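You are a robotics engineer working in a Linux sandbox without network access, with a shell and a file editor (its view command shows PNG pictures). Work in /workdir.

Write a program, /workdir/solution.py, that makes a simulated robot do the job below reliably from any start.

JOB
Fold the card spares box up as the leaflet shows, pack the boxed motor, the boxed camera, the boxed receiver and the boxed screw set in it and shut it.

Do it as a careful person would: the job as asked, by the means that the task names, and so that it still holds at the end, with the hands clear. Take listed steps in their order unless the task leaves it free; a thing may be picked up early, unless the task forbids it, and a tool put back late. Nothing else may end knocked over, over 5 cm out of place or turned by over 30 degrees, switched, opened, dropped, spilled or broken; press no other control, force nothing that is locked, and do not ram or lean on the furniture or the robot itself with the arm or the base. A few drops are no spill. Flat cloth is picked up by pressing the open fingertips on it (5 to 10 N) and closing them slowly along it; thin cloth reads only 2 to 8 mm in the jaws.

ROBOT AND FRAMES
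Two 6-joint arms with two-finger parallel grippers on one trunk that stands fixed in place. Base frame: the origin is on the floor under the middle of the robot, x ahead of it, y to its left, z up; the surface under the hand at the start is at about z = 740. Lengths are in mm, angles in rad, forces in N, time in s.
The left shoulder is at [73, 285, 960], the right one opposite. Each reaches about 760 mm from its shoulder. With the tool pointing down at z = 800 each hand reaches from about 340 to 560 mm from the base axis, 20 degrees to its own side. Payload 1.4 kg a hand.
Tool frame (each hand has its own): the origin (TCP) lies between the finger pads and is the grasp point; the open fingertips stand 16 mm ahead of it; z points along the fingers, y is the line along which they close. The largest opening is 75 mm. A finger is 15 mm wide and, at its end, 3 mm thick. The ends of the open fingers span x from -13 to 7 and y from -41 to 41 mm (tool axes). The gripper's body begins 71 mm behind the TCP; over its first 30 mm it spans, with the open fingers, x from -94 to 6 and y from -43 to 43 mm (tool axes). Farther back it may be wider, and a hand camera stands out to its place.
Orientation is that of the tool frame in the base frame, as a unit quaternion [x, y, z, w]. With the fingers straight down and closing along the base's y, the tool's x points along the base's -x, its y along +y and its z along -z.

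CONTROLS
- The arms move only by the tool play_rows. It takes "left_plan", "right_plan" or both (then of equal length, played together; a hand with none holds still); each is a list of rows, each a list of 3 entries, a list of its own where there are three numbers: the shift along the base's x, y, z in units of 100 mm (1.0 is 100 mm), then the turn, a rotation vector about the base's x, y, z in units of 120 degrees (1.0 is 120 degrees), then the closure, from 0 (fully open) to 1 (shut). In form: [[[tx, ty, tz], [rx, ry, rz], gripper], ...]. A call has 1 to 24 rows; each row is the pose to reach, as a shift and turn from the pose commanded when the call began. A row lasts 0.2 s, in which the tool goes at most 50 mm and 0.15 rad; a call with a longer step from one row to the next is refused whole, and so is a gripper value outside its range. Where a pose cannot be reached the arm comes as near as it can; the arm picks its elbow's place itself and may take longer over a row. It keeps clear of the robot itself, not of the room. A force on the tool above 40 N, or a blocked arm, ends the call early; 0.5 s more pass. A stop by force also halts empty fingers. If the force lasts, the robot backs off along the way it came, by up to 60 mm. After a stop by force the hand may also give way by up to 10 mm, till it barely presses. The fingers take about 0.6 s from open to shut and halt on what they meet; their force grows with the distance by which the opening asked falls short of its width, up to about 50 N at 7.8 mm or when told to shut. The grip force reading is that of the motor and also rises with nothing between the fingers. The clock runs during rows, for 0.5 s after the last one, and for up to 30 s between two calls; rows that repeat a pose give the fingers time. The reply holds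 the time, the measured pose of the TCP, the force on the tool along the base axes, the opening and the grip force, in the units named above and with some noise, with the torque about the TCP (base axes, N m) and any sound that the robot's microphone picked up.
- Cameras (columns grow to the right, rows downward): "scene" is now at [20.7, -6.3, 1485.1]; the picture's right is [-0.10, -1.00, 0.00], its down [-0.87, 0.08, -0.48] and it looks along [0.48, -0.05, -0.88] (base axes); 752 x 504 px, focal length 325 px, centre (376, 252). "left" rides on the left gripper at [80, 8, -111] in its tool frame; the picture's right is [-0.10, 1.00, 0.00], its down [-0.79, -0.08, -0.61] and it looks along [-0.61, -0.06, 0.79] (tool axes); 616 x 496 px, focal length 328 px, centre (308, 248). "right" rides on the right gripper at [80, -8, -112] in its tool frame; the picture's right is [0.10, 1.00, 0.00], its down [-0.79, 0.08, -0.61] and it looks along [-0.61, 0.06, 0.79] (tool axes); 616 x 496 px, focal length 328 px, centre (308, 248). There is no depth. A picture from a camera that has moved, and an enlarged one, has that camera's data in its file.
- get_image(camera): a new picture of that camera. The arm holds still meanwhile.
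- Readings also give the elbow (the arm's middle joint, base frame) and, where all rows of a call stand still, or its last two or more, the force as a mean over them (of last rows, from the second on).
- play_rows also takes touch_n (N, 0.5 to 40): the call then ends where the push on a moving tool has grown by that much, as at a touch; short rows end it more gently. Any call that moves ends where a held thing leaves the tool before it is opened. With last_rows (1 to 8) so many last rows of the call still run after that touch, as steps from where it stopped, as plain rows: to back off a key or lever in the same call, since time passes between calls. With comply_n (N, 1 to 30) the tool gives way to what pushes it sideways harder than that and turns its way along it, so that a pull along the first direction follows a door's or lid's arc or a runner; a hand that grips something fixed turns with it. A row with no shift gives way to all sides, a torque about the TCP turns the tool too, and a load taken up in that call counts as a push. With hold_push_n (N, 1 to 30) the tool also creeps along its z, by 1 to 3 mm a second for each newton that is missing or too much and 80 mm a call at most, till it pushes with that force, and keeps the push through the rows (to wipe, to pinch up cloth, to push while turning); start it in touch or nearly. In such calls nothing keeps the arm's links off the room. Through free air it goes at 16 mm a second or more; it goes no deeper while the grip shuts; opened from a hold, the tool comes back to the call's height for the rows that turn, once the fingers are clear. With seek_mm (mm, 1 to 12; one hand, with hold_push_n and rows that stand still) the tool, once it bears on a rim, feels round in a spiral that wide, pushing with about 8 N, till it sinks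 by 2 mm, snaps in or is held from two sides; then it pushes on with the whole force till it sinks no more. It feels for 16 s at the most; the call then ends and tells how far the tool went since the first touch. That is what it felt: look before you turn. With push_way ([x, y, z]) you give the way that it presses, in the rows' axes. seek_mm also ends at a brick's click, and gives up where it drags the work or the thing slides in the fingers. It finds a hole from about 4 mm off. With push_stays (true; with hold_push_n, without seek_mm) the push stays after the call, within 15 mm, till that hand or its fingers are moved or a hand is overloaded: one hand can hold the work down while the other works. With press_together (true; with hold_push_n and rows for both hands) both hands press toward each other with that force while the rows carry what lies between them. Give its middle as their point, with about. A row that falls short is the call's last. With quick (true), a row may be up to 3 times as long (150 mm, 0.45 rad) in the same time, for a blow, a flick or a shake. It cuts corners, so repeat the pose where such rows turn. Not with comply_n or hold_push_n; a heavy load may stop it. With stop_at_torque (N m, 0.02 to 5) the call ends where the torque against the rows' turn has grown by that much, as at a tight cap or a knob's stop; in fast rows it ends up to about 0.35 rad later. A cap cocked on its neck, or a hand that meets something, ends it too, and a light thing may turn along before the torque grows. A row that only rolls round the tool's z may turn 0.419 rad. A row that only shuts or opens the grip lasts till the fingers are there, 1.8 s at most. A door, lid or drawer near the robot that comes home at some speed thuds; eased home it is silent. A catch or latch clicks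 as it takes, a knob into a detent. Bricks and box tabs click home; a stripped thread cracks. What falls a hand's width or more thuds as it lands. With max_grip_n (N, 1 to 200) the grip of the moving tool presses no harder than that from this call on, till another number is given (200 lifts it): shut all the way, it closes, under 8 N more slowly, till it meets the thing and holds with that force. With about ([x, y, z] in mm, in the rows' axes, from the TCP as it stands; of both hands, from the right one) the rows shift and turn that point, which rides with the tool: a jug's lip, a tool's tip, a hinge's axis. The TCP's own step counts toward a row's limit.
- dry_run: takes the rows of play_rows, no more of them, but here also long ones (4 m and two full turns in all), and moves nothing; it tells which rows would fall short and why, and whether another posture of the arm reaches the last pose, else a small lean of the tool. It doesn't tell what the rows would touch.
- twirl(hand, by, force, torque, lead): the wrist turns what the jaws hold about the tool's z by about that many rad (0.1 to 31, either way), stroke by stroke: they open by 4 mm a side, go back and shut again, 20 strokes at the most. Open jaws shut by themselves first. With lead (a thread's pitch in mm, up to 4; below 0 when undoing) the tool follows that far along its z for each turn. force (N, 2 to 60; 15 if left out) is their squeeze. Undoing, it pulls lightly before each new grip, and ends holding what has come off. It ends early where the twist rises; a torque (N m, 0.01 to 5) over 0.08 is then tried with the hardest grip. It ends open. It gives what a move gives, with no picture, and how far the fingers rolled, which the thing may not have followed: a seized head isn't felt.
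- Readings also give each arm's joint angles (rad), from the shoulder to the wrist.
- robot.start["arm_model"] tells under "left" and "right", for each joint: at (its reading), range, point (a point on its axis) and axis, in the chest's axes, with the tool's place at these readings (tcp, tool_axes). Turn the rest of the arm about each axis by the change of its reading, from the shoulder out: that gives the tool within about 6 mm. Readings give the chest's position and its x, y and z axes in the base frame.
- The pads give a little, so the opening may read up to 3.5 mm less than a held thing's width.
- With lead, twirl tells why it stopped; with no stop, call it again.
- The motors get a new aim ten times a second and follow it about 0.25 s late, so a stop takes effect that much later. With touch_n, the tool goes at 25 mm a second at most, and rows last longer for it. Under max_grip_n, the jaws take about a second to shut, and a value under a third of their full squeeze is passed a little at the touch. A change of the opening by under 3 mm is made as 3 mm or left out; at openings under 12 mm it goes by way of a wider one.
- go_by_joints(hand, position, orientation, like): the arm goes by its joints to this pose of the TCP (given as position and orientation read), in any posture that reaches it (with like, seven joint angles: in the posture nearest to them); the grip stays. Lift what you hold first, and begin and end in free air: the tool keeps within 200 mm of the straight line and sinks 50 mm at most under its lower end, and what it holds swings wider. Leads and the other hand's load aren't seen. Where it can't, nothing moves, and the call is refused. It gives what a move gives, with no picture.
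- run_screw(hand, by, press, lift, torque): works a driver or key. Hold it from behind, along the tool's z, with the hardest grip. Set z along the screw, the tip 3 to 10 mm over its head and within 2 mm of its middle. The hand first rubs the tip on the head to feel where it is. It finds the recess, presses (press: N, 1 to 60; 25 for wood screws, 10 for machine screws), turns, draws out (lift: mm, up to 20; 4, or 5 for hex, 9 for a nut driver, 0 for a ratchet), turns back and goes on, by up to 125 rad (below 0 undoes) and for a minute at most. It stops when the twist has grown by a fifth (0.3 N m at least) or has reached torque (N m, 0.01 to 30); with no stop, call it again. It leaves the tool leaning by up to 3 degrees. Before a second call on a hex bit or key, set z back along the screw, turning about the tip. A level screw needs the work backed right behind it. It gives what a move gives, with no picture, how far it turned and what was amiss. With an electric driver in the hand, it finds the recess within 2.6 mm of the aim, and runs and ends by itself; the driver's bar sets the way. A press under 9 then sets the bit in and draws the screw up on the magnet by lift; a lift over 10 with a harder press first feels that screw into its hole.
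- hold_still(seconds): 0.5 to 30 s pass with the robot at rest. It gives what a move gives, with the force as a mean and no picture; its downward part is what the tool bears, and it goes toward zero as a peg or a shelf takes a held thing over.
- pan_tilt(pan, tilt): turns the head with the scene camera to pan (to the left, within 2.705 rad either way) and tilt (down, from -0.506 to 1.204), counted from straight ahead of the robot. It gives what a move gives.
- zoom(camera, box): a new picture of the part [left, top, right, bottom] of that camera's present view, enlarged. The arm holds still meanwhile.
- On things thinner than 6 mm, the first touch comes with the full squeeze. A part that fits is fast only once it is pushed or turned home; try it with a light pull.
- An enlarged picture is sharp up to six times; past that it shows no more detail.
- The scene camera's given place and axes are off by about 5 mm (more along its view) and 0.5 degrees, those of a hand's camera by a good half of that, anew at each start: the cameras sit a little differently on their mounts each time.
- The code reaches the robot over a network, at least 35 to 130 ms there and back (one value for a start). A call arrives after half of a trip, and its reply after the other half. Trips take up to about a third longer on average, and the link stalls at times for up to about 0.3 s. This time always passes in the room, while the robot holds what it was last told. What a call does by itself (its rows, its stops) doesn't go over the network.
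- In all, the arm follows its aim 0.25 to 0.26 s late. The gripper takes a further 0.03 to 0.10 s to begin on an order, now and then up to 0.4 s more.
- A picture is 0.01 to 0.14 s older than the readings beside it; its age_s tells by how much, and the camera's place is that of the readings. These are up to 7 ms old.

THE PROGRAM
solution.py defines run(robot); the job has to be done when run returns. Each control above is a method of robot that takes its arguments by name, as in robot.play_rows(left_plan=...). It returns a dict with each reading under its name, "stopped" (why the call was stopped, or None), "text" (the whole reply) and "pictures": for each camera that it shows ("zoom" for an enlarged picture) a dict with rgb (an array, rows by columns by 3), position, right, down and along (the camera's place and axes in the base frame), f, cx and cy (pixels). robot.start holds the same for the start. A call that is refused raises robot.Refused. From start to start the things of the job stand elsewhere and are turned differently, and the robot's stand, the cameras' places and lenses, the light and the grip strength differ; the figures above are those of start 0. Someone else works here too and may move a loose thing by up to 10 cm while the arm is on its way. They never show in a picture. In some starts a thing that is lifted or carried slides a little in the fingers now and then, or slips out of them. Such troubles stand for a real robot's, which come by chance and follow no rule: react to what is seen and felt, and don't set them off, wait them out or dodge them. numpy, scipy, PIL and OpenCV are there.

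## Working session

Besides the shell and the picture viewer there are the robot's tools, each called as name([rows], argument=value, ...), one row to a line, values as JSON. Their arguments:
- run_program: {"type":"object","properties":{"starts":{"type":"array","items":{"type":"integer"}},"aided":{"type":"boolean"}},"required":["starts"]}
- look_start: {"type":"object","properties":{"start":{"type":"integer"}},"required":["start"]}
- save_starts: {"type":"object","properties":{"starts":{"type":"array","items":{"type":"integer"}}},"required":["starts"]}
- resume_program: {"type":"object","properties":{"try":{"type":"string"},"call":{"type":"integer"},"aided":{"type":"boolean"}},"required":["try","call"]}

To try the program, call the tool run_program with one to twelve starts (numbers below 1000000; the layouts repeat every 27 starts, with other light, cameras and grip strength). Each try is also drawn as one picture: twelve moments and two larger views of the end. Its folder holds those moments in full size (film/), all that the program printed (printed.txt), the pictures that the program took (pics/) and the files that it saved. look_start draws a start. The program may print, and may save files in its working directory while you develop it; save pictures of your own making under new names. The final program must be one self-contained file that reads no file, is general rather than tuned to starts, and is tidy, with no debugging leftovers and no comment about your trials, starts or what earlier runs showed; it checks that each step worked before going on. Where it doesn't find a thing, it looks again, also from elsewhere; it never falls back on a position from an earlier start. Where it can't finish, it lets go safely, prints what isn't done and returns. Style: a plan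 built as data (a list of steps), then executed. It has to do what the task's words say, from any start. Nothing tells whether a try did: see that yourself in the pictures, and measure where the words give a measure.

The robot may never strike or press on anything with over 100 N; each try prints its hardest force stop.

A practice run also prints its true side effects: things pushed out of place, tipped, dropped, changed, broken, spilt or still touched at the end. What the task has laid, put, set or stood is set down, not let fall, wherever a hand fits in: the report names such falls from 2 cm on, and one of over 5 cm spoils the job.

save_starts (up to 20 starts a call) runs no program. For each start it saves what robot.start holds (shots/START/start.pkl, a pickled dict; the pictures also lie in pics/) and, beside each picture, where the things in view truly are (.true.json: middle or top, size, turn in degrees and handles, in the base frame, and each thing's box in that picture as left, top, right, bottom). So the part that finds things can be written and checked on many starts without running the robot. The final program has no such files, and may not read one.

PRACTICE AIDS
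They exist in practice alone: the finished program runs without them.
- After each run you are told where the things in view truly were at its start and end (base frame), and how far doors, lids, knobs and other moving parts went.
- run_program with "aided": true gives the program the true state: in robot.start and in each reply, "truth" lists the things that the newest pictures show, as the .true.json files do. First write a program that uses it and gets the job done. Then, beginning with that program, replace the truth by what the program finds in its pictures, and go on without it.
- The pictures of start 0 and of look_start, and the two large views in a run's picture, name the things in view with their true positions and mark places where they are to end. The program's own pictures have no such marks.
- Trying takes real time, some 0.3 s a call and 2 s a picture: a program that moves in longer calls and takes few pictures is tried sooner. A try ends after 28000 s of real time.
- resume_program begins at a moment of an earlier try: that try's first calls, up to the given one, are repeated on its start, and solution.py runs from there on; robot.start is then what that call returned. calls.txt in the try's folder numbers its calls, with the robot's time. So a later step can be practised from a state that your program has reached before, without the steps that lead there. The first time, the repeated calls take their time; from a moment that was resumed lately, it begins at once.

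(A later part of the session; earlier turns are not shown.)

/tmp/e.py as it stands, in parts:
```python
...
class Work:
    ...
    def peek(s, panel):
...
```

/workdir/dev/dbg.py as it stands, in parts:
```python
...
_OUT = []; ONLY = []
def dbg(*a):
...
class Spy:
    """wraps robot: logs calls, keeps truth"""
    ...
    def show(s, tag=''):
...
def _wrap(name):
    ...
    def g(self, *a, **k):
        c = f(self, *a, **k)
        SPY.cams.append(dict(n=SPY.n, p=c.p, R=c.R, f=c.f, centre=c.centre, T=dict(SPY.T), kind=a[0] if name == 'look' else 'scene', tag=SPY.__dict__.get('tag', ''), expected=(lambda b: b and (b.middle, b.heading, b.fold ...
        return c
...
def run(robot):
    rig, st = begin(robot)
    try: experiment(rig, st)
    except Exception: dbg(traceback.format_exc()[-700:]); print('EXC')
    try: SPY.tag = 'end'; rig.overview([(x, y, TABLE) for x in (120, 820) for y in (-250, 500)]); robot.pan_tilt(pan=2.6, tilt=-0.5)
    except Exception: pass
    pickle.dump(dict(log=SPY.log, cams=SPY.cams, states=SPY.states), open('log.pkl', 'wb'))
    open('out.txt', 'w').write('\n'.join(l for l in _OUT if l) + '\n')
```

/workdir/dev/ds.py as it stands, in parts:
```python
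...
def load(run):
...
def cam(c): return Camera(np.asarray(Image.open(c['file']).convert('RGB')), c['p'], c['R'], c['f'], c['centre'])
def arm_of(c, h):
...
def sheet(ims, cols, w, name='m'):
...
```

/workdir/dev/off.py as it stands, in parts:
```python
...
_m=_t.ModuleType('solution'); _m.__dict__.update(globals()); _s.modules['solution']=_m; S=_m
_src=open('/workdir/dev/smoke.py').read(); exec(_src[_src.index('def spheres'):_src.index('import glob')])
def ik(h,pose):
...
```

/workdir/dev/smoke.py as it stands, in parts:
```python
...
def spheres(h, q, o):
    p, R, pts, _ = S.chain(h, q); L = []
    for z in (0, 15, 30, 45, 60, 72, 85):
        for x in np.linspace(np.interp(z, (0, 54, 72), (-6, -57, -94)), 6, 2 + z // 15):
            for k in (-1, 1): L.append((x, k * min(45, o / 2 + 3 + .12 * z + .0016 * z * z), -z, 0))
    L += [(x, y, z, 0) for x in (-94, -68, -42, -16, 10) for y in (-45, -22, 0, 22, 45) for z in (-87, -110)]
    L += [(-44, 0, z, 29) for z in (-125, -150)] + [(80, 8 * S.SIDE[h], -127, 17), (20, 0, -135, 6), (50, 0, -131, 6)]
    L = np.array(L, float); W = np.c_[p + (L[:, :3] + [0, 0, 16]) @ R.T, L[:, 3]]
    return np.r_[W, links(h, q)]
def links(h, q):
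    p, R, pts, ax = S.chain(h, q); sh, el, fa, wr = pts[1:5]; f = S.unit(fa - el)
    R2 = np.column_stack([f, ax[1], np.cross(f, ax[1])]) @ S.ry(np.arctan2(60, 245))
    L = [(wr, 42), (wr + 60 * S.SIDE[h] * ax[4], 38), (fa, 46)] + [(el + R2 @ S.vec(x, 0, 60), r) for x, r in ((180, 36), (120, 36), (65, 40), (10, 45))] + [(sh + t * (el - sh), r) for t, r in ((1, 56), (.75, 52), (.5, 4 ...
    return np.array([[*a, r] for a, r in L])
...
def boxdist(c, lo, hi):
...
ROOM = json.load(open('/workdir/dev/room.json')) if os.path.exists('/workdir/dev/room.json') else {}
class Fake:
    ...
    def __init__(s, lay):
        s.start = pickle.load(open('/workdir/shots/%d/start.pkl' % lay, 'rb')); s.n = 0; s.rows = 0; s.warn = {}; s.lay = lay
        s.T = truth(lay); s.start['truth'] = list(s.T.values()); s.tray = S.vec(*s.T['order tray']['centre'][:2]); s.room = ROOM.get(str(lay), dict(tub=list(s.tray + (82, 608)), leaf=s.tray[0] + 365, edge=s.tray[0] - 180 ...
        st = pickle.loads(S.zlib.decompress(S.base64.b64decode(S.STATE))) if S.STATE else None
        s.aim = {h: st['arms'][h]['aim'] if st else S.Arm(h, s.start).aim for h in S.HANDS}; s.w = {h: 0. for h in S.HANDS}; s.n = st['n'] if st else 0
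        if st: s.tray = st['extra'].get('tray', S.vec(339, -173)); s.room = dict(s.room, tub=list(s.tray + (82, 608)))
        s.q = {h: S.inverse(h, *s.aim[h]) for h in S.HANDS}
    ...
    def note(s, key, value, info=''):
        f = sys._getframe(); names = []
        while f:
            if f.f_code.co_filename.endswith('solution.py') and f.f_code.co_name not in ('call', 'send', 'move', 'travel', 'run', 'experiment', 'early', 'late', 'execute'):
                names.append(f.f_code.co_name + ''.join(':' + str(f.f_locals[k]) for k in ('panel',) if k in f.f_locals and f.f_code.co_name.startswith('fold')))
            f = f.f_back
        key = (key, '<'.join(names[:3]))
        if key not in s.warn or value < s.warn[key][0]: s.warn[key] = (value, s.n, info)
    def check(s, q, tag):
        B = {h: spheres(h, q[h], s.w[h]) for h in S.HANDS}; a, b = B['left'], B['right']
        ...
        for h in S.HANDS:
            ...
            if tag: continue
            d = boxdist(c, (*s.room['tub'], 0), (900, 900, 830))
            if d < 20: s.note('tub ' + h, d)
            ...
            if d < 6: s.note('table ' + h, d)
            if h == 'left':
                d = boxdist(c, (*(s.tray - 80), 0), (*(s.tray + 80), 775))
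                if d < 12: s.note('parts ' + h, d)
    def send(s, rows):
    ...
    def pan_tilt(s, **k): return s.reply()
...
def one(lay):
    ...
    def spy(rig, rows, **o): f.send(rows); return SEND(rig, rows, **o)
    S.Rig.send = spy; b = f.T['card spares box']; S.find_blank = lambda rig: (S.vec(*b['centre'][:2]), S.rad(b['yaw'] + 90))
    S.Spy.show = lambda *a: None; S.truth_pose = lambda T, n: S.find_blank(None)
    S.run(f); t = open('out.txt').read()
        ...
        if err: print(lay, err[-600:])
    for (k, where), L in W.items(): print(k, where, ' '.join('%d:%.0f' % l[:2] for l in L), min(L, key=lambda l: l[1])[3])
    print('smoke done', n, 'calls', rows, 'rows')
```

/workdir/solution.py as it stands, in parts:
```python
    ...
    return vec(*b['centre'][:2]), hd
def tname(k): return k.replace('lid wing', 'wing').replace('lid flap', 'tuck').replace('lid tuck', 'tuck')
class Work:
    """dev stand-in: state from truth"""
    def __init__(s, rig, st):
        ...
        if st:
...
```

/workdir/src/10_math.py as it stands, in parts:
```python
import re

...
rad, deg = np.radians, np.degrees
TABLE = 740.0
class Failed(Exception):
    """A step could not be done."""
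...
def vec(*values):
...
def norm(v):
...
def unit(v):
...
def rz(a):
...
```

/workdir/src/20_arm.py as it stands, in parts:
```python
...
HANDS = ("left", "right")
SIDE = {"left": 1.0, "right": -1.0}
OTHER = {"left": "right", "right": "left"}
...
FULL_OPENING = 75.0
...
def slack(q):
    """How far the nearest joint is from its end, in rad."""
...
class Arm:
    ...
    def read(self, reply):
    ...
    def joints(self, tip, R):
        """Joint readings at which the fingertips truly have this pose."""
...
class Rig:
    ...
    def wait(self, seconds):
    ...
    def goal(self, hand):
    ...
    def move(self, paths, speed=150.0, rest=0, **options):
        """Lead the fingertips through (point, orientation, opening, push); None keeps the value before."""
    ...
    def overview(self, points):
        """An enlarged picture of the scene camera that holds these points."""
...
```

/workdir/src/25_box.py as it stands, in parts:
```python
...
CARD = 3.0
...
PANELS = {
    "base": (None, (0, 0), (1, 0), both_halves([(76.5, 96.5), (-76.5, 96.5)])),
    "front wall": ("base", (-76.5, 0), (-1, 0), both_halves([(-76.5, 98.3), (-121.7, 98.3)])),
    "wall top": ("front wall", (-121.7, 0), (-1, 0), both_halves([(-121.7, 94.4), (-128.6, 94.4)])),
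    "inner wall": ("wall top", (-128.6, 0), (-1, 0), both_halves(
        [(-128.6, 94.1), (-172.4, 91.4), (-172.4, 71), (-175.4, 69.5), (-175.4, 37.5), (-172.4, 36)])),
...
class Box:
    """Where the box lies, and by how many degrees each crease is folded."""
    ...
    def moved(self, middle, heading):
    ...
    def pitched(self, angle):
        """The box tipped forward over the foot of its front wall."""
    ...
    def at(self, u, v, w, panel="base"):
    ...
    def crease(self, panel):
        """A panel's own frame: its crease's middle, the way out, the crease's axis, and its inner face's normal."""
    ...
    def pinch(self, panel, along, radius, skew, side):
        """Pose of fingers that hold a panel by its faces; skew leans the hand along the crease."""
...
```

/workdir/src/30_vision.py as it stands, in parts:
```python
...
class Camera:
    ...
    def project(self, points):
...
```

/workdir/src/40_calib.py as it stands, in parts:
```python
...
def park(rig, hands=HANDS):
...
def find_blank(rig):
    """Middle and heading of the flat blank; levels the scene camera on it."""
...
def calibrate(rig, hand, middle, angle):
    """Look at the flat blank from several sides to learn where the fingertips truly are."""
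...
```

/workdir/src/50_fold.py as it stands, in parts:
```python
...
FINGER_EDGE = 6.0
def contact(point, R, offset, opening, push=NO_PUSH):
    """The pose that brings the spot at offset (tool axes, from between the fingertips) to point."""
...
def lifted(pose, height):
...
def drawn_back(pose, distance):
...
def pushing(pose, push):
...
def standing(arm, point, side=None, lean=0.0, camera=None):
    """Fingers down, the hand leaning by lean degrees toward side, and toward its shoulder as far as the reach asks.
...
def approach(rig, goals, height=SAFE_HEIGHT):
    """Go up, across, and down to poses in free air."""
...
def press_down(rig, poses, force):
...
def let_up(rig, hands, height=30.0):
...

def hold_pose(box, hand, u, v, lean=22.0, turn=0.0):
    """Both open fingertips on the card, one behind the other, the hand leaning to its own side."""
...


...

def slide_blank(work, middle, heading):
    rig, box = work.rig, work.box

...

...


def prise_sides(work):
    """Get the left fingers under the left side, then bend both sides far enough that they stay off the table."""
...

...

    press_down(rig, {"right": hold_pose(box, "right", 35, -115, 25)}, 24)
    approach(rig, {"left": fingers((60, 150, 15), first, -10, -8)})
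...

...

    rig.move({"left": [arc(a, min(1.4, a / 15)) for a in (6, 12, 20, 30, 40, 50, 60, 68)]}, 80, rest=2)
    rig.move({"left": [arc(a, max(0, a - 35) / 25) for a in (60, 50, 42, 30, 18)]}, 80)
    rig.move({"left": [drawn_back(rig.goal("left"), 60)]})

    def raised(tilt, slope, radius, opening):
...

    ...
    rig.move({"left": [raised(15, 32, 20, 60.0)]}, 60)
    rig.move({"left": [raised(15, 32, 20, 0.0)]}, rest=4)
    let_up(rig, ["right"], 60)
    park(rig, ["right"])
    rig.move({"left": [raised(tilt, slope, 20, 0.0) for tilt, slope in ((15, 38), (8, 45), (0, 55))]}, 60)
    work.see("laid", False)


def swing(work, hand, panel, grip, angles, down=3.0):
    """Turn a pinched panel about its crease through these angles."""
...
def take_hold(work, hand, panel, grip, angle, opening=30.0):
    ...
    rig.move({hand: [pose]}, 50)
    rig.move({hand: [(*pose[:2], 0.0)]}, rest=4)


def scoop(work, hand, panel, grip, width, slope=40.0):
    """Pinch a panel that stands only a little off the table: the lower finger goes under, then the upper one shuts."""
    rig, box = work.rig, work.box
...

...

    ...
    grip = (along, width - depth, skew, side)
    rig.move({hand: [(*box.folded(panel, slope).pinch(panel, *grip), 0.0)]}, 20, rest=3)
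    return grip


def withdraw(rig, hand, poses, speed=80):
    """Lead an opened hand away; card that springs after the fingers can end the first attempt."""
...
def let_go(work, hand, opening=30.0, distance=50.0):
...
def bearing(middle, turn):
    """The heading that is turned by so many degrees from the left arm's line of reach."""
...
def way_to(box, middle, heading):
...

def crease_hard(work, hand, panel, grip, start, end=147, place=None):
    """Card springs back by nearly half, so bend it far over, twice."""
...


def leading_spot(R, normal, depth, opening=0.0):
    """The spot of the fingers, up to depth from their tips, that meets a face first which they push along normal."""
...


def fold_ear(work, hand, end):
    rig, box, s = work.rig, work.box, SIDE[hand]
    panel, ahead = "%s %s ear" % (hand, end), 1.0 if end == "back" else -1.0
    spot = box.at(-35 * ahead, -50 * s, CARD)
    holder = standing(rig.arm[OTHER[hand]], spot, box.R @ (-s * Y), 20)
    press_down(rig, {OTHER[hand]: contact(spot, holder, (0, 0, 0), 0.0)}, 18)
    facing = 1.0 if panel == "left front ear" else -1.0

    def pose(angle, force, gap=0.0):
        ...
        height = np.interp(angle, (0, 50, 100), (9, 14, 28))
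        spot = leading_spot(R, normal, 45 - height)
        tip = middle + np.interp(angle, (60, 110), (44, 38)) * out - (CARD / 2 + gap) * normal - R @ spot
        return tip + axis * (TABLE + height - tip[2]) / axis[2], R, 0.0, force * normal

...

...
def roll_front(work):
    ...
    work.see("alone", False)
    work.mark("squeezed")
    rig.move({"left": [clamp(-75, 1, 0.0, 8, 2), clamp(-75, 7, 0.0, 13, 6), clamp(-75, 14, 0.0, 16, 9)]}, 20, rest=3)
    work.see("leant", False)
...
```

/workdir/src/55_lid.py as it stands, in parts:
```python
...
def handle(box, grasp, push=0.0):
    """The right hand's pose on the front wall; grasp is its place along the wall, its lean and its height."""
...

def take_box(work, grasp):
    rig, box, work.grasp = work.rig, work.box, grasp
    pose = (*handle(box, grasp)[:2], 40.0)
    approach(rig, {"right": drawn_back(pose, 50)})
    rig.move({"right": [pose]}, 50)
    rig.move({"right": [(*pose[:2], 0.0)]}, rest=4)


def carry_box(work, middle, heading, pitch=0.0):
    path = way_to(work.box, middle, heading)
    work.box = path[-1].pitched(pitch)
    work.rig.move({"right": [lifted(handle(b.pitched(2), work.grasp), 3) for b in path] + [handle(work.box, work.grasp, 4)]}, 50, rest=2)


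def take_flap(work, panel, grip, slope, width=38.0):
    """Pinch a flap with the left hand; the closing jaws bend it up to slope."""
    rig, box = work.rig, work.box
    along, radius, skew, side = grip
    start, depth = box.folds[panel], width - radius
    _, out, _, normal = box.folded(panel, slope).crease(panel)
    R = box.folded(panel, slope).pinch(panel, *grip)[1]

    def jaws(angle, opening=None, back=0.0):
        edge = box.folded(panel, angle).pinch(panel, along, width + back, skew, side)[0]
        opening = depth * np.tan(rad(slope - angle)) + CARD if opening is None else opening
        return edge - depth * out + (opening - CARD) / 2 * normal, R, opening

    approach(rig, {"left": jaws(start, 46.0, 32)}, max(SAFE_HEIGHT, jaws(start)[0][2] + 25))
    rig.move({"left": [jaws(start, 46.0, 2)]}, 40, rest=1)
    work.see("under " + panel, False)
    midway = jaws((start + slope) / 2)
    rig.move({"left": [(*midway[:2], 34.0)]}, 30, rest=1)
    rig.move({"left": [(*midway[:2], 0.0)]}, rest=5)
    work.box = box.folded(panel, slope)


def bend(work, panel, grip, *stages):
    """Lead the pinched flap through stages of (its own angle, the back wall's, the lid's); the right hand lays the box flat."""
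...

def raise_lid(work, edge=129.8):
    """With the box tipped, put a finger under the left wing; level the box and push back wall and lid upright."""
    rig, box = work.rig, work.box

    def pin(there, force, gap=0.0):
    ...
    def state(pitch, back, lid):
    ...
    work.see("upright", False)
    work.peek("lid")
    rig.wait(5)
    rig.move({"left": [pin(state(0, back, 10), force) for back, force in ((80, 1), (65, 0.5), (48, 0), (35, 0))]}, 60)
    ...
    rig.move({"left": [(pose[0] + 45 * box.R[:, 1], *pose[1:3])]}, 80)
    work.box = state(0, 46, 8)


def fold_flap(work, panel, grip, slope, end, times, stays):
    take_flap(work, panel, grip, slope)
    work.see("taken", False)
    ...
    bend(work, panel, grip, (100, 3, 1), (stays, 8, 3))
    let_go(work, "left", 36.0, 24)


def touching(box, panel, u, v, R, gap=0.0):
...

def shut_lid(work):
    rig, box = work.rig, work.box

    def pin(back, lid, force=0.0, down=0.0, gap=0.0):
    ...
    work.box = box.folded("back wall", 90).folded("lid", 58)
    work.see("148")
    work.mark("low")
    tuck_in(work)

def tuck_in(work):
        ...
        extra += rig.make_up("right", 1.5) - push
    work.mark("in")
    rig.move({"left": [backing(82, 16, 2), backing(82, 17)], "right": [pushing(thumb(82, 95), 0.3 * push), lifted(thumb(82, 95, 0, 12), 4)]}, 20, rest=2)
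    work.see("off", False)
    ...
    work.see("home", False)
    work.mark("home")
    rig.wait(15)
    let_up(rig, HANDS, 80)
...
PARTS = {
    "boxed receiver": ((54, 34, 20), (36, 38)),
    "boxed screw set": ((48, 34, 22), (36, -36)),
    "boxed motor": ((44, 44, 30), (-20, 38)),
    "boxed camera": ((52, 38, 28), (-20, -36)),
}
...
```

```bash
cd /workdir; cat > /tmp/t.py <<'E'
exec(open('/workdir/dev/ds.py').read())
L=load('054_start23')
for r in L['log']:
    if 121<=r['n']<=142 and 'left_force' in r:
        c=L['cams'][-2]; a=arm_of(c,'left'); q=np.delete(r['left_joint angles'],2); e=L['states']['sides']['extra']; b=Box(e['middle'],e['angle'])
        print(r['n'],b.R.T@(a.pose(q)[0]-b.at(0,0,0)),b.R.T@np.array(r['left_force']))
print(e['folds'])
ims=[]
for run,i in (('054_start23',-5),('054_start20',-3)):
    c=load(run)['cams'][i]; C=cam(c); print(c['tag']); b=Box(*c['expected'][:2]); p=C.project(b.at(-73,70,30)).astype(int); ims.append(C.rgb[p[1]-110:p[1]+110,p[0]-140:p[0]+140])
sheet(ims,2,800)
E
python3 /tmp/t.py
```

```text
121 [-147.9  216.1  247.3] [-2.3 -1.5 -1.9]
122 [-147.8  215.9  247.3] [-0.9 -0.7 -1. ]
123 [-109.6  121.5  121.8] [-3.7  0.1  1.1]
124 [-118.7  118.4    8. ] [-0.3  0.9  1.9]
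125 [-108.7   65.5   13.5] [ 1.3  1.7 -1.8]
126 [-33.7  61.2  30. ] [-3.5  0.2  0. ]
128 [-89.1  60.2  24.6] [ 0.9 -0.6  4.5]
129 [-92.1  57.4  85.2] [ 0.4 -0.6 -2.4]
130 [-150.2  215.3  245.1] [-1.2 -2.  -1.9]
132 [-150.8  215.8  245.1] [-1.5 -1.6 -1. ]
133 [-150.4  216.   245.6] [-1.4 -2.  -1.9]
134 [-150.6  216.4  245.6] [-1.4 -1.3 -2.3]
135 [-150.4  216.5  245.9] [-1.7 -0.4 -1.6]
136 [-150.4  216.5  245.9] [-0.9 -1.4 -1. ]
137 [-119.1   76.7  117.8] [-1.1  0.5  2.2]
138 [-119.7   75.9   12.4] [-0.4  1.9  1.7]
139 [-102.9   64.    15.1] [ 2.3  1.9 -2.2]
140 [-34.   60.9  32.8] [-2.9  0.1  0.1]
142 [-89.4  59.7  24.6] [-0.2 -0.4  4.4]
{'base': 0.0, 'front wall': 0.2, 'wall top': 0.0, 'inner wall': 0.0, 'back wall': 2.7, 'lid': 0.0, 'tuck': 0.0, 'left side': 84.8, 'left front ear': -8.5, 'left back ear': -8.8, 'left wing': 0.0, 'right side': 83, 'right front ear': -11.5, 'right back ear': 0.0, 'right wing': 0.0}
left front ear
left front ear
```

View /workdir/pics/m.png

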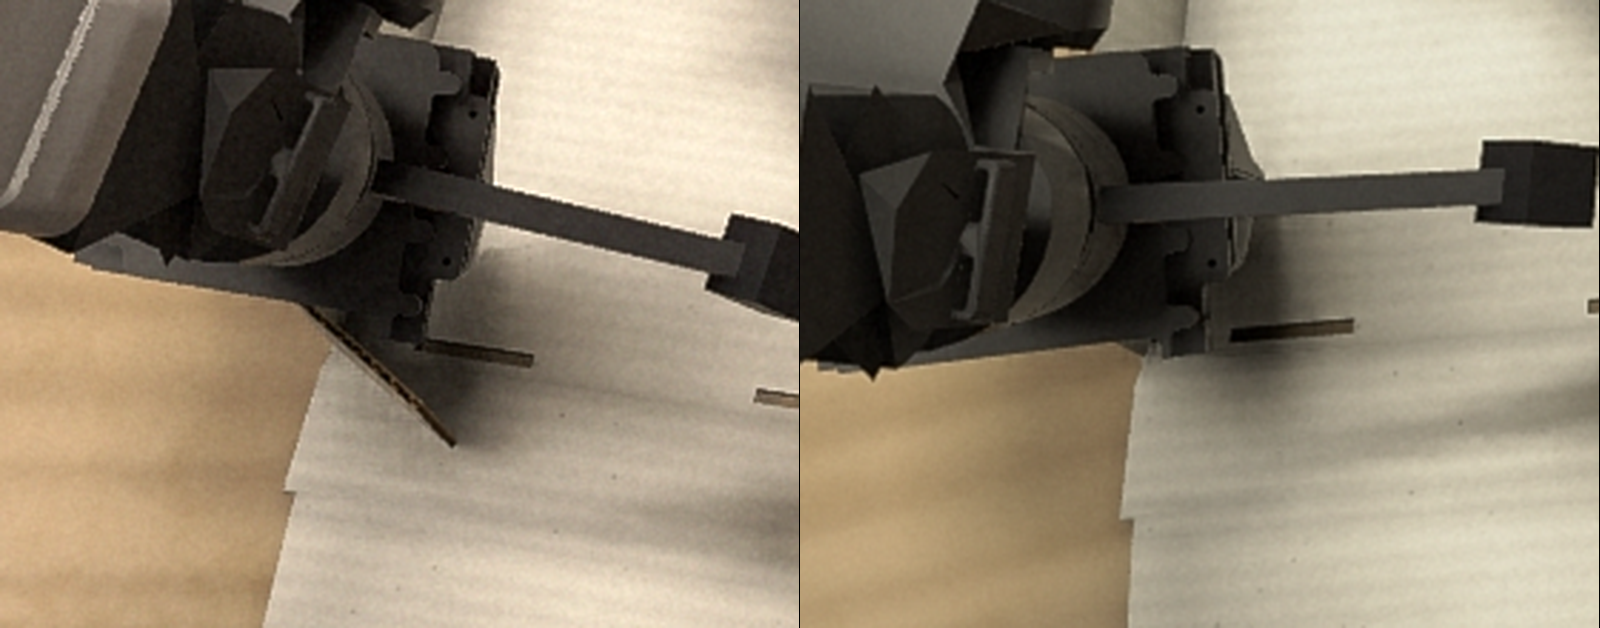

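```bash
cd /workdir
cat dev/b.sh; python3 - <<'E'
import re
s=open('/workdir/src/50_fold.py').read()
a=s.index('def slide_blank'); b=s.index('def prise_sides')
s=s[:a]+'''def slide_blank(work):
    """Drag the flat blank to its place with two fingertips; they slip, so they go farther."""
    rig, box = work.rig, work.box
    middle, heading = work.place("flat")

    def poses(t):
        there = box.moved(box.middle + t * (middle - box.middle), box.heading + t * (heading - box.heading))
        points = {hand: there.at(40, 112 * SIDE[hand], CARD) for hand in HANDS}
        return {hand: contact(p, standing(rig.arm[hand], p, lean=12), (FINGER_EDGE, 0, 0), 3.0) for hand, p in points.items()}

    press_down(rig, poses(0), 8)
    rig.move({hand: [pushing(poses(t)[hand], 6 * unit(poses(t + 0.01)[hand][0] - poses(t)[hand][0]) - 8 * Z)
                     for t in np.linspace(0, 1.25, 8)] for hand in HANDS}, 50)
    let_up(rig, HANDS)
    work.box = box.moved(middle, heading)


'''+s[b:]
s=s.replace('hold_pose(box, "right", 35, -115, 25)}, 24)','hold_pose(box, "right", 27, -115, 26)}, 24)')
s=s.replace('(6, 12, 20, 30, 40, 50, 60, 68)]','(6, 12, 20, 30, 40, 50, 62)]').replace('for a in (60, 50, 42, 30, 18)]','for a in (56, 50, 42, 30, 18)]')
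s=s.replace('''    rig.move({"left": [raised(15, 32, 20, 0.0)]}, rest=4)
''','''    rig.move({"left": [raised(15, 32, 20, 0.0)]}, rest=4)
    check_grip(rig, "left", "left side")
''')
s=s.replace('''    work.see("laid", False)
''','''    work.box = box.folded("left side", 55).folded("right side", 18)
    work.see("laid")
''')
s=s.replace('''def hold_pose(''','''def check_grip(rig, hand, thing, least=1.0, most=6.0):
    if not least <= rig.arm[hand].width <= most:
        raise Failed("the %s hand did not get hold of the %s" % (hand, thing))


def hold_pose(''')
s=s.replace('''    rig.move({hand: [(*pose[:2], 0.0)]}, rest=4)


def scoop''','''    rig.move({hand: [(*pose[:2], 0.0)]}, rest=4)
    check_grip(rig, hand, panel)


def scoop''')
s=s.replace('''20, rest=3)
    return grip
''','''20, rest=3)
    check_grip(rig, hand, panel)
    work.box = box.folded(panel, slope)
    return grip
''')
a=s.index('def crease_hard'); b=s.index('def leading_spot')
s=s[:a]+'''def fold_side(work, panel, grip, place):
    """Card springs back by nearly half, so bend the side far over, twice; then carry the box on by it."""
    angle = work.box.folds[panel]
    if panel == "left side" and min(angle, work.box.folds["right side"]) < 10:
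        prise_sides(work)
    elif angle < 40:
        grip = scoop(work, "left", panel, grip, 45.6)
    else:
        take_hold(work, "left", panel, grip, angle)
        work.box = work.box.folded(panel, angle)
    for angles in ((work.box.folds[panel], 147), (147, 100, 147)):
        swing(work, "left", panel, grip, angles)
        work.rig.wait(10)
    swing(work, "left", panel, grip, (147, 85), 1.0)
    way = way_to(work.box.folded(panel, 85), *work.place(place))
    work.rig.move({"left": [(*box.pinch(panel, *grip), 0.0) for box in way]}, 50, rest=1)
    work.box = way[-1]
    let_go(work, "left", 36.0)


'''+s[b:]
s=s.replace('''    spot = box.at(-35 * ahead, -50 * s, CARD)
    holder = standing(rig.arm[OTHER[hand]], spot, box.R @ (-s * Y), 20)
    press_down(rig, {OTHER[hand]: contact(spot, holder, (0, 0, 0), 0.0)}, 18)
''','''    spot = box.at(98, -72 * s, CARD) if end == "back" else box.at(35, -50 * s, CARD)
    holder = standing(rig.arm[OTHER[hand]], spot, box.R @ (-s * Y), 24)
    press_down(rig, {OTHER[hand]: contact(spot, holder, (0, 0, 0), 0.0)}, 15)
''')
s=s.replace('''        spot = leading_spot(R, normal, 45 - height)
        tip = middle + np.interp(angle, (60, 110), (44, 38)) * out - (CARD / 2 + gap) * normal - R @ spot
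''','''        lead = R @ leading_spot(R, normal, 42 - height) @ normal
        tip = middle + np.interp(angle, (60, 110), (43, 39)) * out - (CARD / 2 + gap + lead) * normal
''')
s=s.replace('''    panel, ahead = "%s %s ear" % (hand, end), 1.0 if end == "back" else -1.0
''','''    panel = "%s %s ear" % (hand, end)
''')
s=re.sub(r'work\.see\(([^\n]*), False\)',r'work.see(\1)',s)
s=s.replace('    work.mark("squeezed")\n','')
open('/workdir/src/50_fold.py','w').write(s)

s=open('/workdir/src/55_lid.py').read()
s=re.sub(r'work\.see\(([^\n]*), False\)',r'work.see(\1)',s)
a=s.index('def take_box'); b=s.index('def take_flap')
s=s[:a]+'''def take_box(work, grasp):
    rig, box, work.grasp = work.rig, work.box, grasp
    pose = (*handle(box, grasp)[:2], 40.0)
    approach(rig, {"right": drawn_back(pose, 50)})
    rig.move({"right": [pose]}, 50)
    rig.move({"right": [(*pose[:2], 0.0)]}, rest=4)
    check_grip(rig, "right", "front wall", 5.0, 13.0)


def carry_box(work, place, pitch=0.0):
    path = way_to(work.box, *work.place(place))
    work.box = path[-1].pitched(pitch)
    work.rig.move({"right": [lifted(handle(b.pitched(2), work.grasp), 3) for b in path] + [handle(work.box, work.grasp, 4)]}, 50, rest=2)


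def leave_box(work):
    """Bring the box to where the next step can take it, and let go of it."""
    park(work.rig, ["left"])
    carry_box(work, "packing")
    let_go(work, "right", 40.0, 30)


def bring_box(work, grasp, place, pitch=0.0):
    """Take the box by its front wall, carry it to a place and look at it there."""
    if slack(work.rig.arm["right"].joints(*handle(work.box, grasp)[:2])) < 0.05:
        take_box(work, (-12, 30, 17))
        leave_box(work)
        work.look()
    take_box(work, grasp)
    carry_box(work, place, pitch)
    work.look(held=True)


'''+s[b:]
s=s.replace('''def raise_lid(work, edge=129.8):
    """With the box tipped, put a finger under the left wing; level the box and push back wall and lid upright."""
    rig, box = work.rig, work.box
''','''def raise_lid(work, place, pitch, edge):
    """With the box tipped, put a finger under the lid's left edge; level the box and push back wall and lid upright."""
    bring_box(work, (-42, 41, 17), place, max(0.0, pitch - work.box.folds["back wall"] / 3))
    rig, box = work.rig, work.box
''')
s=s.replace('''    work.peek("lid")
''','')
s=s.replace('''    work.box = state(0, 46, 8)
''','''    work.box = state(0, 44, lid + 5)
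    leave_box(work)
''')
s=s.replace('''def fold_flap(work, panel, grip, slope, end, times, stays):
    take_flap''','''def fold_flap(work, panel, grasp, grip, slope, end, times, stays):
    folds = work.box.folds
    bring_box(work, grasp, panel, 0.46 * max(0.0, 14 - folds["back wall"] - 0.6 * folds["lid"]))
    take_flap''')
s=s.replace('''    let_go(work, "left", 36.0, 24)
''','''    let_go(work, "left", 36.0, 24)
    leave_box(work)
''')
s=s.replace('''    work.box = box.folded(panel, slope)


def bend''','''    check_grip(rig, "left", panel)
    work.box = box.folded(panel, slope)


def bend''')
s=s.replace('''def shut_lid(work):
    rig, box''','''def shut_lid(work):
    bring_box(work, (-68, 57, 37), "packing")
    rig, box''')
s=s.replace('''    work.see("148")
    work.mark("low")
''','''    work.look(held=True)
    work.mark("low")
''').replace('    work.mark("in")\n','').replace('    work.mark("home")\n','')
s=s.replace('''    work.see("gripped")
''','''    check_grip(rig, "right", name, width - 6, width + 3)
''').replace('''    work.see("placed")
''','')
s=s.replace('(36, 38)','(33, 38)').replace('(36, -36)','(33, -36)').replace('(-20, 38)','(-22, 38)').replace('(-20, -36)','(-22, -36)')
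open('/workdir/src/55_lid.py','w').write(s)
E
cat > src/70_plan.py <<'E'


# ---------------------------------------------------------------- the plan

def places(tray, side):
    """Where each part of the job is done: the box's middle, and its heading against the left arm's line of reach."""
    near = tray[0] - 75
    return {
        "flat": ((np.clip(tray[0] + 50, 365, 400), side + 175), 15),
        "one side up": ((np.clip(tray[0] + 50, 365, 395), max(side + 212, 125)), 15),
        "folding": ((np.clip(tray[0] + 50, 378, 395), max(side + 150, 115)), 17),
        "first raise": ((max(near, 370), side + 175), 32),
        "tuck": ((max(near, 325), side + 155), 85),
        "right wing": ((max(near, 345), 245), 2),
        "left wing": ((max(near, 350), side + 180), 20),
        "second raise": ((max(near, 350), side + 155), 33),
        "packing": ((max(near, 365), side + 160), 31),
    }


def lies_at(place):
    def done(work):
        middle, heading = work.place(place)
        return norm(work.box.middle - middle) < 16 and abs(deg(work.box.heading - heading)) < 6
    return done


def folded(**least):
    return lambda work: all(work.box.folds[panel.replace("_", " ")] >= angle for panel, angle in least.items())


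def packed(name):
    return lambda work: work.is_packed(name)


Step = namedtuple("Step", "name action arguments done")

PLAN = [
    Step("lay the blank straight", slide_blank, (), lies_at("flat")),
    Step("fold the left side up", fold_side, ("left side", (20, 20, -28, -1), "one side up"), folded(left_side=72)),
    Step("fold the right side up", fold_side, ("right side", (0, 22, 33, 1), "folding"), folded(right_side=72)),
    Step("fold the left front ear in", fold_ear, ("left", "front"), folded(left_front_ear=58)),
    Step("fold the left back ear in", fold_ear, ("left", "back"), folded(left_back_ear=58)),
    Step("fold the right front ear in", fold_ear, ("right", "front"), folded(right_front_ear=58)),
    Step("fold the right back ear in", fold_ear, ("right", "back"), folded(right_back_ear=58)),
    Step("raise the front wall", raise_front, (), folded(front_wall=35)),
    Step("set the sides upright", straighten_sides, (), folded(left_side=83, right_side=83)),
    Step("roll the inner wall over", roll_front, (), folded(front_wall=85, wall_top=65, inner_wall=85)),
    Step("firm the left back ear", firm_ear, ("left",), folded(left_back_ear=84)),
    Step("firm the right back ear", firm_ear, ("right",), folded(right_back_ear=84)),
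    Step("raise the back wall and lid", raise_lid, ("first raise", 18, 129.8), folded(back_wall=30)),
    Step("fold the tuck in", fold_flap, ("tuck", (-12, 30, 17), (58, 20, -40, -1), 25, 108, 1, 62), folded(tuck=45)),
    Step("fold the right wing in", fold_flap, ("right wing", (-55, 46, 17), (15, 20, 26, 1), 50, 150, 2, 88), folded(right_wing=82)),
    Step("fold the left wing in", fold_flap, ("left wing", (-55, 46, 17), (0, 20, -28, -1), 50, 150, 2, 88), folded(left_wing=82)),
    Step("stand the lid up again", raise_lid, ("second raise", 13, 93.2), folded(back_wall=30)),
    *[Step("pack the " + name, pack, (name,), packed(name)) for name in PARTS],
    Step("shut the lid", shut_lid, (), folded(back_wall=82, lid=84)),
]


def retreat(rig):
    """Open both hands where they are, draw them back and park them."""
    for _ in range(3):
        try:
            for hand in HANDS:
                pose = rig.goal(hand)
                if pose[0][2] < TABLE + 200:
                    if 1 < rig.arm[hand].width < 60 and rig.arm[hand].grip > 8:
                        pose = (*pose[:2], min(FULL_OPENING, rig.arm[hand].width + 22))
                    rig.move({hand: [pose[:3]] * 3 + [drawn_back(pose, 30), lifted(drawn_back(pose, 30), 60)]}, 60, max_grip_n=200)
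            park(rig)
            return
        except Stopped:
            pass


def execute(work, plan, tries=3):
    """Do the steps in order, checking each one; returns those that are not done."""
    for index, step in enumerate(plan):
        for attempt in range(tries + 1):
            if step.done(work):
                break
            if attempt == tries:
                return plan[index:]
            try:
                work.mark(step.name + " %d" % attempt)
                step.action(work, *step.arguments)
                park(work.rig)
            except Failed as trouble:
                print("%s: %s" % (step.name, trouble))
                dbg("FAILED", step.name, trouble)
                retreat(work.rig)
            work.look()
    return []
E
sed -i 's/^import re$/import re\nfrom collections import namedtuple/' src/10_math.py
cat > dev/x.py <<'E'
SMOKE = False; SEE = True
def truth_pose(T, n):
    b = T['card spares box']; hd = rad(b['yaw'] + 90)
    for k in ('front wall', 'back wall'):
        if k in T and T[k]['n'] == n:
            a = T[k]['axis']; h = np.arctan2(a[1], a[0]) + np.pi / 2; h += np.pi * np.round((hd - h) / np.pi); hd = (hd + 2 * h) / 3; break
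    return vec(*b['centre'][:2]), hd
def tname(k): return k.replace('lid wing', 'wing').replace('lid flap', 'tuck').replace('lid tuck', 'tuck')
class Work:
    """dev stand-in: state from truth"""
    def __init__(s, rig, st):
        s.rig = rig; s.hands = HANDS; s.grasp = None; s.turn = 0.; s.pivot = vec(364, 94); s.side = -70.; s.tray = vec(339, -173); s.done = set(); s.step = ''
        if st:
            s.box = Box(st['middle'], st['angle'], st.get('folds'), st.get('pitch', 0.)); s.off = st.get('off')
            for k in ('grasp', 'turn', 'pivot', 'side', 'tray'):
                if k in st: setattr(s, k, st[k])
    def place(s, name):
        middle, turn = places(s.tray, s.side)[name]
        return vec(*middle), bearing(middle, turn)
    def mine(s, p): return s.pivot + s.off + rz(s.turn)[:2, :2] @ (vec(*p[:2]) - s.pivot)
    def survey(s):
        park(s.rig); middle, angle = find_blank(s.rig); s.box = Box(middle, angle)
        s.pivot, hd = truth_pose(SPY.T, SPY.n); s.off = middle - s.pivot; s.turn = angle - hd
        t = SPY.T['order tray']; s.tray = s.mine(t['centre']); a = rad(t['yaw'] + 90); s.side = s.tray[1] + 100 * (abs(np.cos(a)) + abs(np.sin(a)))
        dbg('blank', middle, float(deg(angle)), 'off', s.off, float(deg(s.turn)), 'tray', s.tray, s.side)
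    def mark(s, tag):
        s.step = tag; mark(s.rig, tag, middle=s.box.middle, angle=s.box.heading, folds=s.box.folds, pitch=s.box.pitch, off=s.off, grasp=s.grasp, turn=s.turn, pivot=s.pivot, side=s.side, tray=s.tray)
    def loc(s, h):
        p, R = s.rig.arm[h].pose(); b = s.box; z = b.R.T @ R[:, 2]
        return '%s %s l%.0f,%.0f o%.1f F%s' % (h[0].upper(), np.round(b.R.T @ (p - b.at(0, 0, 0))).astype(int), deg(np.arctan2(-z[0], -z[2])), deg(np.arctan2(-z[1], -z[2])), s.rig.arm[h].width, np.round(b.R.T @ s.rig.arm[h].force).astype(int))
    def shot(s, tag):
        SPY.expected = s.box; SPY.tag = tag; SPY.step = s.step
        return s.rig.overview([s.box.at(*uv, 0, k) + d for k in PANELS for uv in PANELS[k][3] for d in (vec(30, 30, 0), vec(-30, -30, 0))])
    def tell(s, tag):
        SPY.show(tag); _OUT[-1] += ' | ' + ' '.join(s.loc(h) for h in s.hands if s.rig.arm[h].pose()[0][2] < 960)
    def see(s, tag=''):
        if SEE and not SMOKE: s.shot(tag); s.tell('  ' + tag)
    def look(s, held=False):
        s.shot('held' if held else 'look')
        if SMOKE: return
        T = SPY.T; n0 = SPY.n; b = T['card spares box']; m, hd = truth_pose(T, SPY.n); hd += s.turn
        def fresh(): return {tname(k): t['now'] for k, t in T.items() if 'now' in t and t['n'] >= n0}
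        for panel in ('lid', 'front wall', 'right side', 'tuck', 'right wing', 'left wing', 'right back ear', 'right front ear'):
            if panel not in fresh():
                m0, out, _, _ = s.box.crease(panel); SPY.tag = 'peek'; s.rig.overview([m0 + 20 * out + d for d in (20 * X, -20 * X)])
        pitch = deg(np.arcsin(np.clip((b['centre'][2] - 741.3) / 78, -1, 1))); pitch = max(pitch, 0) if b['tilt'] > 1 and held else 0
        s.box = Box(s.mine(m) + 78 * (1 - np.cos(rad(pitch))) * vec(np.cos(hd), np.sin(hd)), hd, {**s.box.folds, **fresh()}, pitch)
        for t in T.values():
            if t['n'] >= n0: t['n'] = SPY.n
        SPY.cams[n0 - SPY.n - 1]['truth'] = (s.box.middle, s.box.heading, s.box.folds, s.box.pitch, set(fresh()))
        s.tell('LOOK')
    def find_part(s, name):
        SPY.tag = 'tray'; s.rig.overview([vec(*s.tray, 744) + d for d in (110 * X, -110 * X, 110 * Y, -110 * Y)])
        t = SPY.T[name]; s.done.add(name)
        return vec(*s.mine(t['centre']), 744), rad(t['yaw'] + 90) + s.turn
    def is_packed(s, name):
        if SMOKE or name not in s.done: return name in s.done
        SPY.tag = 'inside'; s.rig.overview([s.box.at(u, v, 0) for u in (-70, 70) for v in (-90, 90)])
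        p = s.box.R.T @ (vec(*s.mine(SPY.T[name]['centre']), SPY.T[name]['centre'][2]) - s.box.at(0, 0, 0)); dbg('   ', name, p, SPY.T[name]['tilt'])
        return abs(p[0]) < 60 and abs(p[1]) < 80 and p[2] < 25
E
cat > dev/p.py <<'E'
def begin_work(rig):
    w = Work(rig, None); w.survey()
    if not SMOKE:
        for h in HANDS: calibrate(rig, h, w.box.middle, w.box.heading)
    w.look()
    return w
def part(first='', last=None):
    names = [s.name for s in PLAN]; a = [i for i, n in enumerate(names) if first in n][0]; b = [i for i, n in enumerate(names) if last in n][0] if last else 99
    return PLAN[a:b + 1]
def smoke_plan(plan):
    """in the smoke test every step runs once"""
    def once():
        seen = []
        return lambda w: bool(seen) or seen.append(1)
    return [s._replace(done=once()) for s in plan] if SMOKE else plan
def go(w, first='', last=None):
    left = execute(w, smoke_plan(part(first, last))); dbg('LEFT', [s.name for s in left[:1]]); w.mark('end')
E
cat > dev/e3.py <<'E'
def experiment(rig, st):
    go(begin_work(rig))
E
sed -i 's/^        dbg("view".*$//; s/^    dbg(hand, "misfit".*$/    dbg(hand, "misfit", misfit)/' src/40_calib.py
python3 - <<'E'
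s=open('/workdir/dev/smoke.py').read()
s=s.replace("s.room = ROOM.get(str(lay), dict(tub=list(s.tray + (82, 608)), leaf=s.tray[0] + 365, edge=s.tray[0] - 180))","s.room = dict(tub=list(s.tray + (95, 610)), leaf=s.tray[0] + 365, edge=s.tray[0] - 170)")
s=s.replace("s.room = dict(s.room, tub=list(s.tray + (82, 608)))","s.room = dict(s.room, tub=list(s.tray + (95, 610)))")
s=s.replace("d = boxdist(c, (*s.room['tub'], 0), (900, 900, 830))","d = min(boxdist(c, (s.room['tub'][0] + k, s.room['tub'][1], 0), (900, 900, z)) for k, z in ((0, 825), (50, 850), (100, 880), (150, 900)))")
s=s.replace("""            if h == 'left':
                d = boxdist(c, (*(s.tray - 80), 0), (*(s.tray + 80), 775))
                if d < 12: s.note('parts ' + h, d)""","""            if not s.packing():
                d = min(boxdist(c, (*(S.vec(*t['centre'][:2]) - 30), 0), (*(S.vec(*t['centre'][:2]) + 30), 2 * t['centre'][2] - 744)) for k, t in s.T.items() if k.startswith('boxed'))
                if d < 14: s.note('parts ' + h, d)""")
s=s.replace("    def check(s, q, tag):","""    def packing(s):
        f = sys._getframe()
        while f:
            if f.f_code.co_name in ('pack', 'shut_lid'): return True
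            f = f.f_back
    def check(s, q, tag):""")
s=s.replace("for k in ('panel',) if k in f.f_locals and f.f_code.co_name.startswith('fold')","for k in ('panel', 'place') if k in f.f_locals and f.f_code.co_name.startswith(('fold', 'raise_lid'))")
s=s.replace("'<'.join(names[:3])","'<'.join(names[-2:])").replace("'late', 'execute'","'late', 'execute', 'go'")
s=s.replace("    S.Spy.show =","    S.check_grip = lambda *a: None; S.Spy.show =")
s=s.replace("L = [(wr, 42), (wr + 60 * S.SIDE[h] * ax[4], 38)","L = [(wr, 42), (wr + 64 * S.SIDE[h] * ax[4], 42)").replace("(80, 8 * S.SIDE[h], -127, 17)","(85, 8 * S.SIDE[h], -131, 17)")
s=s.replace("print(k, where, ' '.join('%d:%.0f' % l[:2] for l in L), min(L, key=lambda l: l[1])[3])","L.sort(key=lambda l: l[1]); print(k, where, ' '.join('%d:%.0f' % l[:2] for l in L[:6]), '(%d)' % len(L), L[0][3])")
open('/workdir/dev/smoke.py','w').write(s)
s=open('/workdir/dev/dbg.py').read()
s=s.replace("; robot.pan_tilt(pan=2.6, tilt=-0.5)","").replace("tag=SPY.__dict__.get('tag', ''),","tag=SPY.__dict__.get('tag', ''), step=SPY.__dict__.get('step', ''),").replace("T=dict(SPY.T)","T={k: dict(t) for k, t in SPY.T.items()}")
open('/workdir/dev/dbg.py','w').write(s)
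E
time LAY="0 1 2 9 10 18 20 21 23 8" dev/go dev/e3.py
```

```text
#!/bin/bash
# b.sh EXP.py [RUN TAG]
cd /workdir
{ cat src/*.py dev/dbg.py
if [ -n "$2" ]; then python3 -c "
import pickle,zlib,base64,glob,sys
r=sorted(glob.glob('runs/$2*'))[-1]
s=pickle.load(open(r+'/log.pkl','rb'))['states']['$3']
print('STATE = %r'%base64.b64encode(zlib.compress(pickle.dumps(s))).decode()); print('resume',r[5:],s['n'],file=sys.stderr)"
else echo "STATE = None"; fi
cat $1; } > solution.py
python3 -c "import solution"
limit left j3 scoop<fold_side:right side:folding 0:2 23:2 (2) [350.  -4. 878.]
plate right aim approach<fold_ear:right front ear 0:0 1:0 2:0 9:0 10:0 18:0 (10) 
plate right aim fold_ear:right front ear 1:0 9:0 20:0 10:2 21:5 2:7 (9) 
table left raise_front 0:4 2:4 23:4 18:4 1:4 9:4 (10) 
table left let_go<raise_front 0:4 2:4 23:4 18:4 1:4 9:4 (10) 
table left approach<raise_front 0:4 2:4 23:4 18:4 1:4 9:4 (10) 
tub left approach<raise_lid:first raise 9:-47 10:-46 23:-40 20:-40 21:-38 1:-33 (10) 
tub left raise_lid:first raise 10:-55 9:-48 21:-43 20:-42 23:-39 1:-36 (10) 
tub left leave_box<raise_lid:first raise 9:-33 20:-32 1:-32 10:-22 21:-21 23:-12 (10) 
hands take_flap<fold_flap:right wing 2:-16 18:-15 0:-7 1:-7 9:-7 10:-7 (10) cam/motor
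hands aim take_flap<fold_flap:right wing 2:8 18:8 1:16 20:16 9:16 0:16 (7) cam/motor
hands leave_box<fold_flap:right wing 2:12 18:12 0:16 1:16 9:16 10:16 (10) cam/motor
tub left prise_sides<fold_side:left side:one side up 21:-20 10:-19 9:-14 20:-12 8:-1 23:10 (9) 
parts left scoop<fold_side:right side:folding 8:0 21:6 1:9 18:10 2:14 (5) 
parts right bring_box<raise_lid:first raise 21:9 8:10 1:13 (3) 
parts right approach<raise_lid:first raise 8:10 1:13 (2) 
parts right raise_lid:first raise 8:9 1:12 (2) 
parts right leave_box<raise_lid:first raise 8:9 1:9 (2) 
parts right bring_box<fold_flap:right wing 8:-4 1:-4 21:-1 10:6 9:6 20:6 (6) 
parts right leave_box<fold_flap:right wing 8:-4 1:-4 21:-1 10:6 9:6 20:6 (6) 
parts right bring_box<fold_flap:left wing 8:-4 1:-4 21:-3 9:1 10:6 20:6 (6) 
parts right leave_box<fold_flap:left wing 8:-4 1:-4 21:-4 9:1 10:6 20:6 (6) 
parts right bring_box<raise_lid:second raise 8:9 1:9 21:11 9:11 (4) 
parts right approach<raise_lid:second raise 21:11 1:11 9:11 (3) 
parts right raise_lid:second raise 1:9 8:9 21:10 9:11 (4) 
parts right leave_box<raise_lid:second raise 8:9 1:9 21:10 (3) 
hands aim leave_box<fold_flap:right wing 2:16 (1) cam/motor
tub left approach<raise_lid:second raise 21:-33 10:-30 8:-13 18:9 2:17 (5) 
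leaf left approach<fold_ear:left back ear 9:-21 20:-21 10:1 (3) 
leaf left fold_ear:left back ear 9:-20 20:-20 10:1 (3) 
leaf left press_down<fold_ear:right back ear 9:-4 20:-4 10:11 (3) 
leaf left approach<fold_ear:right back ear 9:-4 20:-4 10:11 (3) 
leaf left fold_ear:right back ear 9:-4 20:-4 10:11 (3) 
leaf left let_up<fold_ear:right back ear 9:-4 20:-4 10:11 (3) 
leaf left park 9:12 20:12 (2) 
tub left approach<raise_front 9:-16 20:-16 (2) 
tub left raise_front 9:-16 20:-16 (2) 
tub left let_go<raise_front 20:-12 9:-5 (2) 
leaf left approach<firm_ear 9:-1 20:-1 10:8 (3) 
leaf left firm_ear 9:7 20:7 10:16 (3) 
leaf left let_up<firm_ear 9:17 20:17 (2) 
leaf left approach<raise_lid:first raise 20:-29 9:-20 (2) 
leaf left raise_lid:first raise 20:-29 9:-20 (2) 
leaf left leave_box<raise_lid:first raise 20:1 9:10 (2) 
leaf left bend<fold_flap:tuck 20:-9 9:-2 (2) 
leaf left let_go<fold_flap:tuck 20:-9 9:-2 (2) 
parts right take_flap<fold_flap:left wing 21:-3 10:6 9:12 (3) 
leaf left take_flap<fold_flap:left wing 20:-15 9:-10 (2) 
leaf left bend<fold_flap:left wing 20:2 9:6 (2) 
parts right bend<fold_flap:left wing 21:-4 10:6 9:11 (3) 
parts right let_go<fold_flap:left wing 21:-4 10:7 9:11 (3) 
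leaf left approach<raise_lid:second raise 20:-29 9:-21 (2) 
leaf left raise_lid:second raise 20:-28 9:-21 (2) 
leaf left leave_box<raise_lid:second raise 20:6 9:14 (2) 
leaf left approach<shut_lid 20:-52 9:-44 (2) 
leaf left shut_lid 20:-51 9:-44 (2) 
plate left aim fold_ear:left front ear 21:7 10:9 (2) 
limit right j2 approach<firm_ear 8:-10 21:-8 10:2 (3) [505.  54. 874.]
tub left take_flap<fold_flap:left wing 10:19 (1) 
tub left raise_lid:second raise 10:-25 21:-24 8:-5 18:17 (4) 
tub left leave_box<raise_lid:second raise 10:-21 21:-9 (2) 
limit right j2 pack 10:-10 21:-10 8:-10 18:-3 (4) [384. 174. 824.]
tub left approach<shut_lid 10:-7 21:-6 8:20 (3) 
tub left shut_lid 21:-2 10:-2 (2) 
plate left aim scoop<fold_side:right side:folding 20:12 (1) 
plate right aim approach<pack 20:14 (1) 
plate right aim pack 20:12 (1) 
smoke done 395 calls 3892 rows
real	1m35.587s
user	3m2.609s
sys	0m2.957s
```

```bash
cd /workdir; cat > /tmp/t.py <<'E'
exec(open('/workdir/dev/ds.py').read())
ims=[]
def wire(C,im,x0,y0,L=200,W=160,h=85):
    for z,col in ((740,(255,0,0)),(740+h,(0,200,0))):
        P=np.array([(x0,y0,z),(x0+L,y0,z),(x0+L,y0+W,z),(x0,y0+W,z)],float); cv2.polylines(im,[np.round(C.project(P)*2).astype(np.int32)],True,col,1)
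for st,(x0,y0) in ((21,(438,516)),(0,(485,421))):
    L=load('054_start%d'%st); cs=[c for c in L['cams'] if c['tag']=='tub']
    for c in cs[:3]:
        C=cam(c); im=cv2.resize(C.rgb,None,fx=2,fy=2,interpolation=cv2.INTER_CUBIC); wire(C,im,x0,y0); p=(C.project(vec(x0+80,y0+50,800))*2).astype(int)
        im=cv2.copyMakeBorder(im,300,300,300,300,cv2.BORDER_CONSTANT); ims.append(im[p[1]+40:p[1]+560,p[0]+20:p[0]+580])
sheet(ims,3,560)
E
python3 /tmp/t.py
```

```text
(no output)
```

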